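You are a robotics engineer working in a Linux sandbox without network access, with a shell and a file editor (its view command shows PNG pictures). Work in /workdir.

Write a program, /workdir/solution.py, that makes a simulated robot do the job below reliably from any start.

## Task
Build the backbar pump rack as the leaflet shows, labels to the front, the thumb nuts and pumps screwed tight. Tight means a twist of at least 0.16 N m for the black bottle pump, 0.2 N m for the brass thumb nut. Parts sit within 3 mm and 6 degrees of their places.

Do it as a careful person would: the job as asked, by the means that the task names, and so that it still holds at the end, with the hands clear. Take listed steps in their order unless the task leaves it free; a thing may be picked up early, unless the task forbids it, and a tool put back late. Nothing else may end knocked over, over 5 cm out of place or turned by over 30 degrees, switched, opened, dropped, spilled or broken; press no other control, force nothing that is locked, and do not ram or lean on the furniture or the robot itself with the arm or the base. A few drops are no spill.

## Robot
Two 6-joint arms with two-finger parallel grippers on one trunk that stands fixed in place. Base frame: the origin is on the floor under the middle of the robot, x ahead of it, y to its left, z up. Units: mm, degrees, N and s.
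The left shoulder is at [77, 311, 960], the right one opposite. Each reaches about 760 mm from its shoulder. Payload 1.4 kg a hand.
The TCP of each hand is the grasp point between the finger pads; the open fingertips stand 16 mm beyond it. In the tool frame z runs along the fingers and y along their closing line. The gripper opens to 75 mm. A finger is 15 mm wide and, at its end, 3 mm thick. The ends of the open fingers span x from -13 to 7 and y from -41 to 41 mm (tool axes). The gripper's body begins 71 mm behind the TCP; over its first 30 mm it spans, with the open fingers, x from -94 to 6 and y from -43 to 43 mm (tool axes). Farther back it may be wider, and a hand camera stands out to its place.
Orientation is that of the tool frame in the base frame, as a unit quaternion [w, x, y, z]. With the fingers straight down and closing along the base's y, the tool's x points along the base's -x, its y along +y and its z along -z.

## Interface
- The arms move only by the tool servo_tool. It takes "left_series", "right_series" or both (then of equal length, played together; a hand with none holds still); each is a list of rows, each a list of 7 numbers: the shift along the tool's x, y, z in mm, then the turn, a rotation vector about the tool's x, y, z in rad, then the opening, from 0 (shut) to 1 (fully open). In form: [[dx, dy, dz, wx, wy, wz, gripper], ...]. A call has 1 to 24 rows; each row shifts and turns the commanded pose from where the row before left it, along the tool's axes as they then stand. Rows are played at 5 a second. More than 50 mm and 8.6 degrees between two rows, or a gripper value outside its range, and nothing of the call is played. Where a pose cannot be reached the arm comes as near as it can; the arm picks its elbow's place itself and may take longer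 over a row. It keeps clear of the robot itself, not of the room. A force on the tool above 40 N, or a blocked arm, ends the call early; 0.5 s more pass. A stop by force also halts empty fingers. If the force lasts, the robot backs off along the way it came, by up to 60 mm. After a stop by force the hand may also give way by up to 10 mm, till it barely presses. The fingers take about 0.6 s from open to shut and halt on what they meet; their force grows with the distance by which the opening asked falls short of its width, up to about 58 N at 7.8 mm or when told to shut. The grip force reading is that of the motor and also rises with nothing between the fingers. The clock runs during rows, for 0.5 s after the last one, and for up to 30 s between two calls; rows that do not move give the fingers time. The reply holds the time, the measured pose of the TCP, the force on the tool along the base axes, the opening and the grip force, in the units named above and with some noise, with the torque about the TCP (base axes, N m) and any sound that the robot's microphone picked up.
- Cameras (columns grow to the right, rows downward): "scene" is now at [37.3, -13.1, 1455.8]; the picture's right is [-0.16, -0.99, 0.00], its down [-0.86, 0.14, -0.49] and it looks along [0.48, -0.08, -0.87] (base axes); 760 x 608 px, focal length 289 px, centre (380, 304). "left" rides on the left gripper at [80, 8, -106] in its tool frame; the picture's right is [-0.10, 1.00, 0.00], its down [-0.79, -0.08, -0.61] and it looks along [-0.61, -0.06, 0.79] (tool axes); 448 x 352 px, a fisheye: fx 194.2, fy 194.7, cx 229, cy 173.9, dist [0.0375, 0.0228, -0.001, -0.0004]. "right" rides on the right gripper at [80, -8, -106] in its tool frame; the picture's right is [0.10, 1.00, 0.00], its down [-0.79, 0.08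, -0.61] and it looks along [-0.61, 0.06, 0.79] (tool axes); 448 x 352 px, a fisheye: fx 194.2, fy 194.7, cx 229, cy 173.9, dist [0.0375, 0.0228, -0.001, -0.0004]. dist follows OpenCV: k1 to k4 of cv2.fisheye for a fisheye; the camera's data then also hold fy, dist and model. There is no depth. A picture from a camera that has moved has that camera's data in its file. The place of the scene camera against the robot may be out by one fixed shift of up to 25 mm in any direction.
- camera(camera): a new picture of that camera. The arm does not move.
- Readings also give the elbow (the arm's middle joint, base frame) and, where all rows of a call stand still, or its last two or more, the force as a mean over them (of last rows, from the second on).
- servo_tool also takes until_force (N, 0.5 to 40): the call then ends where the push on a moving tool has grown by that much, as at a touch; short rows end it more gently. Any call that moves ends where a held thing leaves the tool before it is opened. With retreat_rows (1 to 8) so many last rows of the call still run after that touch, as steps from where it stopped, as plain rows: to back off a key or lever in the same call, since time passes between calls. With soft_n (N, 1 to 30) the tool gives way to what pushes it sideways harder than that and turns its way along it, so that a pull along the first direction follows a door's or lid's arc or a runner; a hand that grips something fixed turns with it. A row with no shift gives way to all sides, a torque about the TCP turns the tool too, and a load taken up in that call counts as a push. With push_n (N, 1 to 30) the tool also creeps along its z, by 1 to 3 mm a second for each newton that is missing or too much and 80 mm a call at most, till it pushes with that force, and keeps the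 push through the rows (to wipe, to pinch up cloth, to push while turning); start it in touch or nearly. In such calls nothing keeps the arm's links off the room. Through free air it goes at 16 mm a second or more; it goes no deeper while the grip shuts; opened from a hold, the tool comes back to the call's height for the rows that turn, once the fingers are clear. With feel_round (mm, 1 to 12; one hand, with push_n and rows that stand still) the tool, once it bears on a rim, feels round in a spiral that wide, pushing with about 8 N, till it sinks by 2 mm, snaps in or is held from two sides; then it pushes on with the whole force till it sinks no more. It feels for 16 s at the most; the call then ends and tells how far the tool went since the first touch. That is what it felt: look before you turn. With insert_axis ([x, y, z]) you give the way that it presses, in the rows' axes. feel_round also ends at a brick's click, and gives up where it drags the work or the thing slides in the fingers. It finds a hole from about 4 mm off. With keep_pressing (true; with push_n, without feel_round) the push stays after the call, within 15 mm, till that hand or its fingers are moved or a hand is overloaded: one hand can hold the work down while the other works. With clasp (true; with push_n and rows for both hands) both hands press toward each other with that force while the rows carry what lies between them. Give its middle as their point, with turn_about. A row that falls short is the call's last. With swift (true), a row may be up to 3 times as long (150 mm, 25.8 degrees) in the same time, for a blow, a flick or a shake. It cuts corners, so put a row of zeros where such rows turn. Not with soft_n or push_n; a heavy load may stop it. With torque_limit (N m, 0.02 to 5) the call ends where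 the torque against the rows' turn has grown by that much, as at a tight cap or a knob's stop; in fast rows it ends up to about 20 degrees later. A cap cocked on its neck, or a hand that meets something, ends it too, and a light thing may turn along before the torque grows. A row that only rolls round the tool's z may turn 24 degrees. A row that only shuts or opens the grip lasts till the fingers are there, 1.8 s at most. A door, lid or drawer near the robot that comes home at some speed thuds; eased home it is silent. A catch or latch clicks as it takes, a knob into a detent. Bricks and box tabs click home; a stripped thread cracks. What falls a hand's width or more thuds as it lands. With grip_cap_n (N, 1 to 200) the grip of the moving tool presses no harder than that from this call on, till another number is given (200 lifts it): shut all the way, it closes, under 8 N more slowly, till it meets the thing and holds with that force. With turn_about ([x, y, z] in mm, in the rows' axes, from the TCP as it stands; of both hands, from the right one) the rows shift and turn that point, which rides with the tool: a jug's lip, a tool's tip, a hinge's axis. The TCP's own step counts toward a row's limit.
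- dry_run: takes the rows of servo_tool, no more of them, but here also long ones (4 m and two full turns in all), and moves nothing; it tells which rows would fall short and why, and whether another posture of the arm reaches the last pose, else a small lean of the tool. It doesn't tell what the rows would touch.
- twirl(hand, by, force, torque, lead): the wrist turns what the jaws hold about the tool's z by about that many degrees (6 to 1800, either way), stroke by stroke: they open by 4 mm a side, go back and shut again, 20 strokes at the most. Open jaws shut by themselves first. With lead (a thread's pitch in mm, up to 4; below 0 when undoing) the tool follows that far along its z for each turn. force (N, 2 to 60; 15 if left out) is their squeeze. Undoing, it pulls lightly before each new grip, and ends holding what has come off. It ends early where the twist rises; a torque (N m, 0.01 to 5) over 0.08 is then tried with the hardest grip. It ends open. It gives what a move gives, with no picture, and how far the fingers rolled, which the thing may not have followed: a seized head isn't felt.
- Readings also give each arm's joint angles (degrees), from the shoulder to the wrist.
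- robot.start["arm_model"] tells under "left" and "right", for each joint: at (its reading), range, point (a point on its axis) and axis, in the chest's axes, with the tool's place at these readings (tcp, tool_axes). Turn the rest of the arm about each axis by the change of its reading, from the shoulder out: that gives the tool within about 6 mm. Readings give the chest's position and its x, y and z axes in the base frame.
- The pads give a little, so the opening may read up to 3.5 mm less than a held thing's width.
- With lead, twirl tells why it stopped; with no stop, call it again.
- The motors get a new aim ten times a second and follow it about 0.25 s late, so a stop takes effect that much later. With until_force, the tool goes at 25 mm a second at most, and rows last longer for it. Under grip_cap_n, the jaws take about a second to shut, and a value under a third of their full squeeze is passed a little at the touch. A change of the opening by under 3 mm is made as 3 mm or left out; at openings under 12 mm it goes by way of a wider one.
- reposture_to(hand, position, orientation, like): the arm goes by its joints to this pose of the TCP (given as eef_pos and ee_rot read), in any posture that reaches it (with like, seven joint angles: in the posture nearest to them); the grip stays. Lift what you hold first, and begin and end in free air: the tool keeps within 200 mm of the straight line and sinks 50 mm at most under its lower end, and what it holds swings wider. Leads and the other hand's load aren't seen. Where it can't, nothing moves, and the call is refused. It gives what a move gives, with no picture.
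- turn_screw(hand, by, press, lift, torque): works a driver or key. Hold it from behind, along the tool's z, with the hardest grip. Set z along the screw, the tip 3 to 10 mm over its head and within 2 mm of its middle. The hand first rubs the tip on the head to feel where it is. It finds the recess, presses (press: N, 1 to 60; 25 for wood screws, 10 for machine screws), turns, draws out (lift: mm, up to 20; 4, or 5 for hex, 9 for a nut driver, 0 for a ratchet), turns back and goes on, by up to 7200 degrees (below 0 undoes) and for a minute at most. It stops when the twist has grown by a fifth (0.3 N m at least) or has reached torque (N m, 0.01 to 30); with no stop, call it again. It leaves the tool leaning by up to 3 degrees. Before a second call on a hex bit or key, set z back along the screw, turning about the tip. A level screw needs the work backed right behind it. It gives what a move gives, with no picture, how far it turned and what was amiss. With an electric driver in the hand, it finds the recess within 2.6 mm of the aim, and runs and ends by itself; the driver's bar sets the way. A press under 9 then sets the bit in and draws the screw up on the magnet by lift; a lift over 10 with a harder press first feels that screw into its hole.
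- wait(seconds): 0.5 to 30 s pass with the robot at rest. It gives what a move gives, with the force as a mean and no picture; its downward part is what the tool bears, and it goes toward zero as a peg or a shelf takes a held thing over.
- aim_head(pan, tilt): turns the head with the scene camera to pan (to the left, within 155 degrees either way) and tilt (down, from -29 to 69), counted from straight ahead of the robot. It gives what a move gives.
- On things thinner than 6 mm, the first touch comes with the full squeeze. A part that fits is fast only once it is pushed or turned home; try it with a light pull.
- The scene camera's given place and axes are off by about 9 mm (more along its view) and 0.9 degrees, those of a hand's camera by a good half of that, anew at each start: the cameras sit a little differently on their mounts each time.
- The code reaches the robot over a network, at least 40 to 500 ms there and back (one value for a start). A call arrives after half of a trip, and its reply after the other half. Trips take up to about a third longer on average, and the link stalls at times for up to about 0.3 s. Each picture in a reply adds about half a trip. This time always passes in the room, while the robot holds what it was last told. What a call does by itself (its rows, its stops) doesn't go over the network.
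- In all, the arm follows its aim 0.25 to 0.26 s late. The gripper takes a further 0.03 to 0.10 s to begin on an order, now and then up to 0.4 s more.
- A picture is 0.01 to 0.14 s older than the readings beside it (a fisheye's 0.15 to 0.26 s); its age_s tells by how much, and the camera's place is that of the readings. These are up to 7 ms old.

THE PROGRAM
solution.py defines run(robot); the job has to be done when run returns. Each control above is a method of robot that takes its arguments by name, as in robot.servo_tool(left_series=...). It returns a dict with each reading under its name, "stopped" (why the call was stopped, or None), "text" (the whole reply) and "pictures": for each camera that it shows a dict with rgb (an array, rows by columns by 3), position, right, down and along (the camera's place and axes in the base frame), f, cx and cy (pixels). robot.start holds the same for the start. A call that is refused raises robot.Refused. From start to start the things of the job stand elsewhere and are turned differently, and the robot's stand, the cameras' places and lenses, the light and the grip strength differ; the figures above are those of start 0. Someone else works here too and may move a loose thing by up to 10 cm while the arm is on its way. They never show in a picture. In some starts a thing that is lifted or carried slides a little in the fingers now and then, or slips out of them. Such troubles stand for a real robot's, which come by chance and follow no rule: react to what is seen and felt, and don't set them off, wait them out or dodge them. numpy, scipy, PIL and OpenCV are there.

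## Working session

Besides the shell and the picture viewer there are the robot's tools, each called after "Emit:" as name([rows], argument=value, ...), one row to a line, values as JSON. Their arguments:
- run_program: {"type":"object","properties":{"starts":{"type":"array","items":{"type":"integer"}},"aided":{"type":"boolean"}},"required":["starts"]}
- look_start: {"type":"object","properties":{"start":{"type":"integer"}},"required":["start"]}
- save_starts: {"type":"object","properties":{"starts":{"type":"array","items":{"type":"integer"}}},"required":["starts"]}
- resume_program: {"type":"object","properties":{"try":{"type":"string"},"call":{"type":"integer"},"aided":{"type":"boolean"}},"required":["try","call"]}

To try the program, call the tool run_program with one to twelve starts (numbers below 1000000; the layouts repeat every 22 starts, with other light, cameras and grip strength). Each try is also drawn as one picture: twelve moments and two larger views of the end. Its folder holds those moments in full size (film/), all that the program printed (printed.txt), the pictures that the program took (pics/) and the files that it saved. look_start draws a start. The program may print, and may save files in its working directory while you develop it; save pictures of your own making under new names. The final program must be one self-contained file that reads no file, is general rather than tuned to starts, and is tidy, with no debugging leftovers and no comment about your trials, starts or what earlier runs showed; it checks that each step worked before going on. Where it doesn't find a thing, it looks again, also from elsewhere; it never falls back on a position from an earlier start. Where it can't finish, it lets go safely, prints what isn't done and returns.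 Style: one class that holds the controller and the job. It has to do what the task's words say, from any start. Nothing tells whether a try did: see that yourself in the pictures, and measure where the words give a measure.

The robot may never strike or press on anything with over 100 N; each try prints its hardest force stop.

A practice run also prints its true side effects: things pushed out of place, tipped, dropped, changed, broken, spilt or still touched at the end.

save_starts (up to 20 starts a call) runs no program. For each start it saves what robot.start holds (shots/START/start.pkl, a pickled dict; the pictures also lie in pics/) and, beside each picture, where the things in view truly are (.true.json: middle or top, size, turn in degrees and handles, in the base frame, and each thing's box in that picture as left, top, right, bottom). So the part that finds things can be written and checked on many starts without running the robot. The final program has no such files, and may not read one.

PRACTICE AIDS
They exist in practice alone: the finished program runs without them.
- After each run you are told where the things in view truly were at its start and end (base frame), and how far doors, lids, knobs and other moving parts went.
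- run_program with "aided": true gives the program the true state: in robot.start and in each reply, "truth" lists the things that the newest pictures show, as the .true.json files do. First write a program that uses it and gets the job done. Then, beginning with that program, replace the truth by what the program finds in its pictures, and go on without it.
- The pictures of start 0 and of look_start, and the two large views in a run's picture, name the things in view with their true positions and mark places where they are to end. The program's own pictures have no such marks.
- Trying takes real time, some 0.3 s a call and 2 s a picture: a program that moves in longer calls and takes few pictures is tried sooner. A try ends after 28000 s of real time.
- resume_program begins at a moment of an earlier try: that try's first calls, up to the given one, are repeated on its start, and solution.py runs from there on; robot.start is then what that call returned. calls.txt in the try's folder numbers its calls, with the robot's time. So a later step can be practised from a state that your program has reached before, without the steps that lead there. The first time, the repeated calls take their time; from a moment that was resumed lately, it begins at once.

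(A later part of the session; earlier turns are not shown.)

```bash
cd /workdir; wc -l src/*.py tools/*.py; cat build.sh
```

```text
   180 src/10_geometry.py
   157 src/20_camera.py
   240 src/30_shapes.py
   221 src/40_fitting.py
    77 src/45_grips.py
   339 src/50_control.py
   109 src/60_survey.py
   367 src/70_handling.py
    85 src/80_job.py
    87 tools/ba.py
    19 tools/c1.py
    14 tools/c2.py
    29 tools/c3.py
    17 tools/c4.py
    14 tools/c5.py
    12 tools/c6.py
     5 tools/c7.py
    26 tools/cam.py
     6 tools/crop.py
    34 tools/dev.py
    93 tools/devmix.py
    67 tools/dims.py
    39 tools/ex1.py
    23 tools/ex10.py
    26 tools/ex11.py
    13 tools/ex12.py
     9 tools/ex13.py
    20 tools/ex14.py
    20 tools/ex15.py
    12 tools/ex16.py
    19 tools/ex17.py
    17 tools/ex18.py
    19 tools/ex19.py
    23 tools/ex2.py
    24 tools/ex20.py
    23 tools/ex3.py
    31 tools/ex4.py
    20 tools/ex5.py
    13 tools/ex6.py
    13 tools/ex7.py
    12 tools/ex8.py
    16 tools/ex9.py
    12 tools/exc.py
    46 tools/f_all.py
    27 tools/f_dims.py
    46 tools/f_fing.py
    96 tools/f_parts.py
    10 tools/fr1.py
    32 tools/fr10.py
    16 tools/fr11.py
    11 tools/fr2.py
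     9 tools/fr3.py
    18 tools/fr4.py
    24 tools/fr5.py
    11 tools/fr6.py
    18 tools/fr7.py
     9 tools/fr8.py
    13 tools/fr9.py
    24 tools/full1.py
    24 tools/k2.py
    42 tools/kfit.py
    50 tools/kin.py
    19 tools/kin0.py
    15 tools/lay.py
  1775 tools/lib.py
     9 tools/load.py
    10 tools/o1.py
    11 tools/o2.py
    11 tools/o3.py
    93 tools/old_shapes.py
    39 tools/p1.py
    16 tools/p2.py
     8 tools/p3.py
    19 tools/plot.py
     8 tools/recal.py
     4 tools/s1.py
    24 tools/s2.py
    43 tools/s3.py
    29 tools/s4.py
    16 tools/s5.py
    19 tools/s6.py
    22 tools/s7.py
    15 tools/sheet.py
    44 tools/show.py
     9 tools/t.py
     9 tools/t2.py
    10 tools/t3.py
    23 tools/t4.py
    17 tools/t5.py
  5445 total
#!/bin/bash
# build.sh            -> final solution.py ;  build.sh exp.py -> dev version with job(d)
cd /workdir
if [ $# -eq 0 ]; then cat src/*.py > solution.py; else cat src/*.py tools/devmix.py "$@" > solution.py; fi
cat src/*.py > tools/lib.py
python3 -m py_compile solution.py
```

```bash
cd /workdir; cat src/10_geometry.py src/20_camera.py
```

```text
"""Builds the backbar pump rack with two soft arms.

The arms are calibrated from their own cameras, every part is located by fitting
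its shape to the pictures, and every step is looked at again before the next.
Lengths are in mm and angles in degrees.
"""
import collections
import copy
import functools
import itertools

import cv2
import numpy as np
from scipy import ndimage, sparse
from scipy.spatial import ConvexHull
from scipy.spatial.transform import Rotation

# ------------------------------------------------------------------ poses

X, Y, Z = np.eye(3)


def unit(v):
    v = np.asarray(v, float)
    return v / (np.linalg.norm(v, axis=-1, keepdims=True) + 1e-12)


def wrap(angle, period=360):
    return (angle + period / 2) % period - period / 2


def shift(x=0.0, y=0.0, z=0.0):
    x, y, z = np.broadcast_arrays(x, y, z)
    pose = np.tile(np.eye(4), x.shape + (1, 1))
    pose[..., 0, 3], pose[..., 1, 3], pose[..., 2, 3] = x, y, z
    return pose


def turn(axis, angle):
    """Pose turned about the axis 0, 1 or 2; angle may be an array."""
    angle = np.radians(angle)
    pose = np.tile(np.eye(4), np.shape(angle) + (1, 1))
    i, j = (axis + 1) % 3, (axis + 2) % 3
    pose[..., i, i] = pose[..., j, j] = np.cos(angle)
    pose[..., j, i], pose[..., i, j] = np.sin(angle), -np.sin(angle)
    return pose


def flat_pose(x, y, z, yaw=0.0):
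    return shift(x, y, z) @ turn(2, yaw)


def inverse(pose):
    return np.linalg.inv(pose)


def apply(pose, points):
    return np.asarray(points, float) @ np.swapaxes(pose[..., :3, :3], -1, -2) + (
        pose[..., None, :3, 3] if np.ndim(points) > 1 else pose[..., :3, 3])


def from_twist(twist):
    pose = shift(*twist[:3])
    pose[:3, :3] = Rotation.from_rotvec(twist[3:], degrees=True).as_matrix()
    return pose


def to_twist(pose):
    return np.r_[pose[:3, 3], Rotation.from_matrix(pose[:3, :3]).as_rotvec(degrees=True)]


def yaw_of(pose):
    return np.degrees(np.arctan2(pose[1, 0], pose[0, 0]))


def lean_of(pose):
    return np.degrees(np.arccos(np.clip(pose[2, 2], -1, 1)))


def between(start, end, step, swing):
    """Poses along the straight way from start to end, without start."""
    twist = to_twist(inverse(start) @ end)
    count = int(np.ceil(max(np.linalg.norm(twist[:3]) / step, np.linalg.norm(twist[3:]) / swing, 1e-6)))
    return np.array([start @ from_twist(twist * (i + 1) / count) for i in range(count)])


def pointing(azimuth, tilt):
    """Tool with a level closing line, its fingers tilted from straight down toward azimuth."""
    return turn(2, azimuth) @ turn(1, 180 - np.asarray(tilt, float))


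# ------------------------------------------------------------------ arms

SIDE = {"left": 1, "right": -1}
JOINT_MIN = np.array([-148.0, -88, 2, -88, 2, -118])
JOINT_MAX = np.array([66.0, 118, 175, 88, 178, 118])  # the first keeps the arm off the robot's chest
UPPER_ARM, FOREARM, WRIST, FLANGE = 264.0, (245.0, 60.0), 74.0, (166.3, -44.0)
FRICTION = np.array([0.27, 0.9, 0.62, 0.56, 0.53, 0.42])  # how far a joint trails its command
SCATTER = np.array([0.08, 0.14, 0.3, 0.17, 0.13, 0.13])  # how far from its aim it comes to rest
RUN_UP = np.array([0.4, 0.9, 0.9, 0.9, 0.9, 0.9])  # the way that it needs to end one move like another
OPEN = 75.0
BACKLASH = np.array([0.13, 0.06, 0.03, 0.03, 0.08, 0.05])
FLEX = np.array([0.0, 0.045, 0.1, 0.4, 0.5, 0.3])  # degrees per N m
ERROR_SPREAD = np.r_[0.8, 0.4, 0.5, 2, 2, 3.5,  # the joints' zeros
                     0.6, 0.6, 0.6, 0.35, 0.35, 0.35,  # the camera's seat
                     7, 4, 4, 0.3, 0.6, 0.1]  # the shoulder's seat


def shoulder(hand):
    return np.array([60.0, 300.0 * SIDE[hand], 960.0])


def links(hand, joints):
    """Frames of the six joints and of the tool."""
    side, q = SIDE[hand], np.moveaxis(np.asarray(joints, float), -1, 0)
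    steps = (shift(*shoulder(hand)) @ turn(2, -side * q[0]),
             shift(20) @ turn(1, q[1]),
             shift(z=UPPER_ARM) @ turn(1, q[2] - 90),
             shift(FOREARM[0], 0, FOREARM[1]) @ turn(1, q[3]),
             shift(WRIST) @ turn(2, side * (q[4] - 90)),
             turn(0, -side * q[5]),
             shift(FLANGE[0], 0, FLANGE[1]) @ turn(1, 90))
    return list(itertools.accumulate(steps, np.matmul))


def forward(hand, joints):
    return links(hand, joints)[-1]


def solve_arm(hand, pose):
    """Joint angles for tool poses, and what is to spare of reach and joint ranges."""
    side, fore = SIDE[hand], np.hypot(*FOREARM)
    wrist = pose[..., :3, 3] - FLANGE[0] * pose[..., :3, 2] + FLANGE[1] * pose[..., :3, 0] - shoulder(hand)
    azimuth = np.degrees(np.arctan2(wrist[..., 1], wrist[..., 0]))
    local = turn(2, -azimuth) @ pose
    pitch = wrap(np.degrees(np.arctan2(-local[..., 2, 2], local[..., 0, 2])) - 90) + 90
    yaw = np.degrees(np.arcsin(np.clip(local[..., 1, 2], -1, 1)))
    out = np.hypot(wrist[..., 0], wrist[..., 1]) - 20 - WRIST * np.cos(np.radians(pitch))
    up = wrist[..., 2] + WRIST * np.sin(np.radians(pitch))
    span = np.hypot(out, up)

    def corner(a, b, c):
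        return np.degrees(np.arccos(np.clip((a * a + b * b - c * c) / (2 * a * b), -1, 1)))

    lift = np.degrees(np.arctan2(out, up)) - corner(UPPER_ARM, span, fore)
    elbow = 180 - corner(UPPER_ARM, fore, span) + np.degrees(np.arctan2(FOREARM[1], FOREARM[0]))
    rest = turn(2, -yaw) @ turn(1, -pitch) @ local
    roll = -side * np.degrees(np.arctan2(rest[..., 2, 1], rest[..., 1, 1]))
    joints = np.stack([-side * azimuth, lift, elbow, pitch - lift - elbow + 90, 90 + side * yaw, roll], -1)
    in_range = np.minimum(joints - JOINT_MIN, JOINT_MAX - joints).min(-1)
    return joints, np.minimum(UPPER_ARM + fore - span, 2 * in_range)


def jacobian(hand, joints, point):
    """Shift of a point that rides with the tool, and the tool's turn, per degree of each joint."""
    side, frames = SIDE[hand], links(hand, joints)
    axes = np.array([f[:3, :3] @ a for f, a in zip(frames, (-side * Z, Y, Y, Y, side * Z, -side * X))])
    arms = point - np.array([f[:3, 3] for f in frames[:6]])
    return np.r_[np.radians(np.cross(axes, arms).T), axes.T]


def best_steps(slope, miss):
    """The steps of those joints that, for all their scatter, should leave least of a miss."""
    options = []
    for chosen in itertools.product((0, 1), repeat=6):
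        used = slope * chosen
        steps = np.linalg.solve(used.T @ used + 0.03 * np.eye(6), used.T @ miss)
        options.append((miss @ (miss - used @ steps) + np.sum((0.6 * SCATTER * used) ** 2) + 0.02 * sum(chosen), steps))
    return min(options, key=lambda option: option[0])[1]


def sag(hand, joints):
    """How far the links bend under their own weight, joint by joint."""
    frames = links(hand, joints)
    masses = ((1.15, frames[2][:3, 3], 2), (0.9, frames[3][:3, 3], 3), (0.9, apply(frames[6], [-40, 0, -120]), 6))
    torque = sum(-9.81e-3 * kg * np.degrees(jacobian(hand, joints, at)[2]) * (np.arange(6) < carried_by)
                 for kg, at, carried_by in masses)
    return FLEX * torque


# ------------------------------------------------------------------ cameras

class View:
    """A picture with its lens and the pose of its camera."""

    def __init__(self, picture, hand=None):
        self.rgb, self.hand = np.ascontiguousarray(picture["rgb"], np.uint8), hand
        self.focal = np.array([picture["f"], picture.get("fy", picture["f"])])
        self.centre = np.array([picture["cx"], picture["cy"]])
        self.fisheye = picture.get("dist")
        left, _, right = np.linalg.svd(np.array([picture["right"], picture["down"], picture["along"]], float).T)
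        self.pose = shift(*picture["position"])
        self.pose[:3, :3] = left @ right
        self.joints = self.opening = self.mount = None

    @property
    def blind(self):
        """The solids of the camera's own gripper."""
        if self.mount is None:
            return np.zeros((0, 10, 4))
        return Part("gripper", gripper_shape(round(self.opening)), self.pose @ inverse(self.mount)).planes(1.2)

    def _stretch(self, angle):
        return 1 + sum(k * angle ** (2 * i + 2) for i, k in enumerate(self.fisheye))

    def lens(self, points):
        """Pixels of points given in the camera's frame."""
        if self.fisheye is None:
            scale = 1 / np.maximum(points[..., 2], 1e-3)
        else:
            radius = np.hypot(points[..., 0], points[..., 1]) + 1e-9
            angle = np.arctan2(radius, points[..., 2])
            scale = angle * self._stretch(np.minimum(angle, 1.6)) / radius
        return points[..., :2] * scale[..., None] * self.focal + self.centre

    def project(self, points):
        return self.lens((np.asarray(points, float) - self.pose[:3, 3]) @ self.pose[:3, :3])

    def bearings(self, pixels):
        """Unit rays through pixels, in the camera's frame."""
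        plane = (np.asarray(pixels, float) - self.centre) / self.focal
        radius = np.linalg.norm(plane, axis=-1, keepdims=True) + 1e-9
        angle = np.arctan(radius)
        if self.fisheye is not None:
            for _ in range(10):
                angle = radius / self._stretch(angle)
        return np.concatenate([plane * np.sin(angle) / radius, np.cos(angle)], -1)

    def on_level(self, pixels, height):
        rays = self.bearings(pixels) @ self.pose[:3, :3].T
        return self.pose[:3, 3] + rays * (height - self.pose[2, 3]) / np.minimum(rays[..., 2:], -1e-3)

    def inside(self, pixels, border=3):
        height, width = self.rgb.shape[:2]
        ok = np.all((pixels >= border) & (pixels <= [width - 1 - border, height - 1 - border]), -1)
        if self.fisheye is not None:
            ok &= np.linalg.norm(pixels - self.centre, axis=-1) < LENS_CIRCLE - border
        return ok

    def open_sight(self, known=()):
        """1 where the picture shows the room, 0 where it shows known parts, the camera's own gripper or nothing."""
        height, width = self.rgb.shape[:2]
        pixels = np.stack(np.meshgrid(np.arange(2, width, 4), np.arange(2, height, 4)), -1).reshape(-1, 2)
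        clear = self.inside(pixels) & ~hidden(apply(self.pose, 500 * self.bearings(pixels)), self.pose[:3, 3], self.blind)
        clear = cv2.resize(clear.reshape(height // 4, -1).astype(np.float32), (width, height), interpolation=cv2.INTER_NEAREST)
        for part in known:
            for points in part.shape.wires:
                local = apply(inverse(self.pose) @ part.pose, points)
                if local[:, 2].min() > 0:
                    cv2.fillConvexPoly(clear, cv2.convexHull(np.rint(self.lens(local).clip(-2000, 2000)).astype(np.int32)), 0)
        return clear


LENS_CIRCLE = 226


def find_features(view, mask):
    sift = cv2.SIFT_create(1200, contrastThreshold=0.015, enable_precise_upscale=True)
    points, codes = sift.detectAndCompute(cv2.cvtColor(view.rgb, cv2.COLOR_RGB2GRAY), mask.astype(np.uint8))
    if codes is None:
        return np.zeros((0, 2)), np.zeros((0, 128), np.float32)
    pixels = np.array([p.pt for p in points])
    first = np.unique(pixels.round(2), axis=0, return_index=True)[1]
    return pixels[first], np.sqrt(codes[first] / codes[first].sum(1, keepdims=True))


def match_features(first, second):
    """Index pairs of features that are each other's clear best."""
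    if min(len(first), len(second)) < 2:
        return np.zeros((0, 2), int)
    gap = np.sqrt(np.maximum(2 - 2 * first @ second.T, 0))
    best, two = gap.argmin(1), np.partition(gap, 1, axis=1)
    clear = (two[:, 0] < 0.78 * two[:, 1]) & (gap.argmin(0)[best] == np.arange(len(best)))
    return np.c_[np.flatnonzero(clear), best[clear]]


def landmarks(views, pixels, matches, tolerance):
    """Chains matches into points in space; gives the points and rows of view, point, pixel."""
    first = np.r_[0, np.cumsum([len(p) for p in pixels])]
    owner = np.repeat(np.arange(len(views)), np.diff(first))
    rays = np.concatenate([v.bearings(p) @ v.pose[:3, :3].T for v, p in zip(views, pixels)])
    eyes = np.array([v.pose[:3, 3] for v in views])[owner]
    a, b = np.concatenate([m + first[[i, j]] for (i, j), m in matches.items()]).T
    meet = np.abs(np.sum(unit(np.cross(eyes[b] - eyes[a], rays[a])) * rays[b], 1)) < tolerance
    graph = sparse.coo_matrix((np.ones(meet.sum()), (a[meet], b[meet])), (len(rays),) * 2)
    count, chain = sparse.csgraph.connected_components(graph, directed=False)
    across = np.eye(3) - rays[:, :, None] * rays[:, None]
    normal, pull = np.tile(1e-9 * np.eye(3), (count, 1, 1)), np.zeros((count, 3, 1))
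    np.add.at(normal, chain, across)
    np.add.at(pull, chain, across @ eyes[:, :, None])
    points = np.linalg.solve(normal, pull)[..., 0]
    depth = np.sum((points[chain] - eyes) * rays, 1)
    miss = np.linalg.norm(np.cross(points[chain] - eyes, rays), axis=1)
    size = np.bincount(chain)
    good = size >= 3
    good &= np.bincount(np.unique(np.c_[chain, owner], axis=0)[:, 0]) == size
    good[chain[(depth < 60) | (depth > 8000) | (miss > 1.2 * tolerance * depth)]] = False
    used = good[chain]
    return points[good], owner[used], (np.cumsum(good) - 1)[chain[used]], np.concatenate(pixels)[used]


def reduce_bundle(views, points, seen_in, seen_point, seen_at):
    """Normal equations for steps of the cameras, and a function that lets the points follow them."""
    poses = np.array([v.pose for v in views])[seen_in]
    local = np.einsum("nji,nj->ni", poses[:, :3, :3], points[seen_point] - poses[:, :3, 3])
    nudged = local[:, None] + np.r_[np.zeros((1, 3)), 0.01 * np.eye(3)]
    pixels = np.zeros((len(local), 4, 2))
    for i, view in enumerate(views):
        pixels[seen_in == i] = view.lens(nudged[seen_in == i])
    miss = seen_at - pixels[:, 0]
    error = np.linalg.norm(miss, axis=1)
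    weight = 1 / (0.35 * np.hypot(1, error / max(0.4, 2 * np.median(error))))
    slope = (pixels[:, 1:] - pixels[:, :1]).transpose(0, 2, 1) / 0.01 * weight[:, None, None]
    miss = (miss * weight[:, None]).ravel()

    def blocks(values, column, columns):
        size = (2 * len(values), values.shape[2] * columns)
        return sparse.bsr_matrix((values, column, np.arange(len(values) + 1)), size).tocsr()

    by_camera = blocks(np.concatenate([-slope, np.radians(np.cross(slope, local[:, None]))], 2), seen_in, len(views))
    slope = slope @ poses[:, :3, :3].transpose(0, 2, 1)
    by_point = blocks(slope, seen_point, len(points))
    own = np.zeros((len(points), 3, 3))
    np.add.at(own, seen_point, slope.transpose(0, 2, 1) @ slope)
    own += 1e-5 * np.trace(own, axis1=1, axis2=2)[:, None, None] * np.eye(3)
    own = sparse.bsr_matrix((np.linalg.inv(own), np.arange(len(points)), np.arange(len(points) + 1))).tocsr()
    mixed, pull = by_camera.T @ by_point, by_point.T @ miss

    def follow(step):
        move = (own @ (pull - mixed.T @ step)).reshape(-1, 3)
        limit = 0.4 * np.linalg.norm(points - poses[:, :3, 3].mean(0), axis=1, keepdims=True)
        return points + move * np.minimum(1, limit / (np.linalg.norm(move, axis=1, keepdims=True) + 1e-9))

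    normal = (by_camera.T @ by_camera - mixed @ own @ mixed.T).toarray()
    return normal, by_camera.T @ miss - mixed @ (own @ pull), follow, np.median(error)
```

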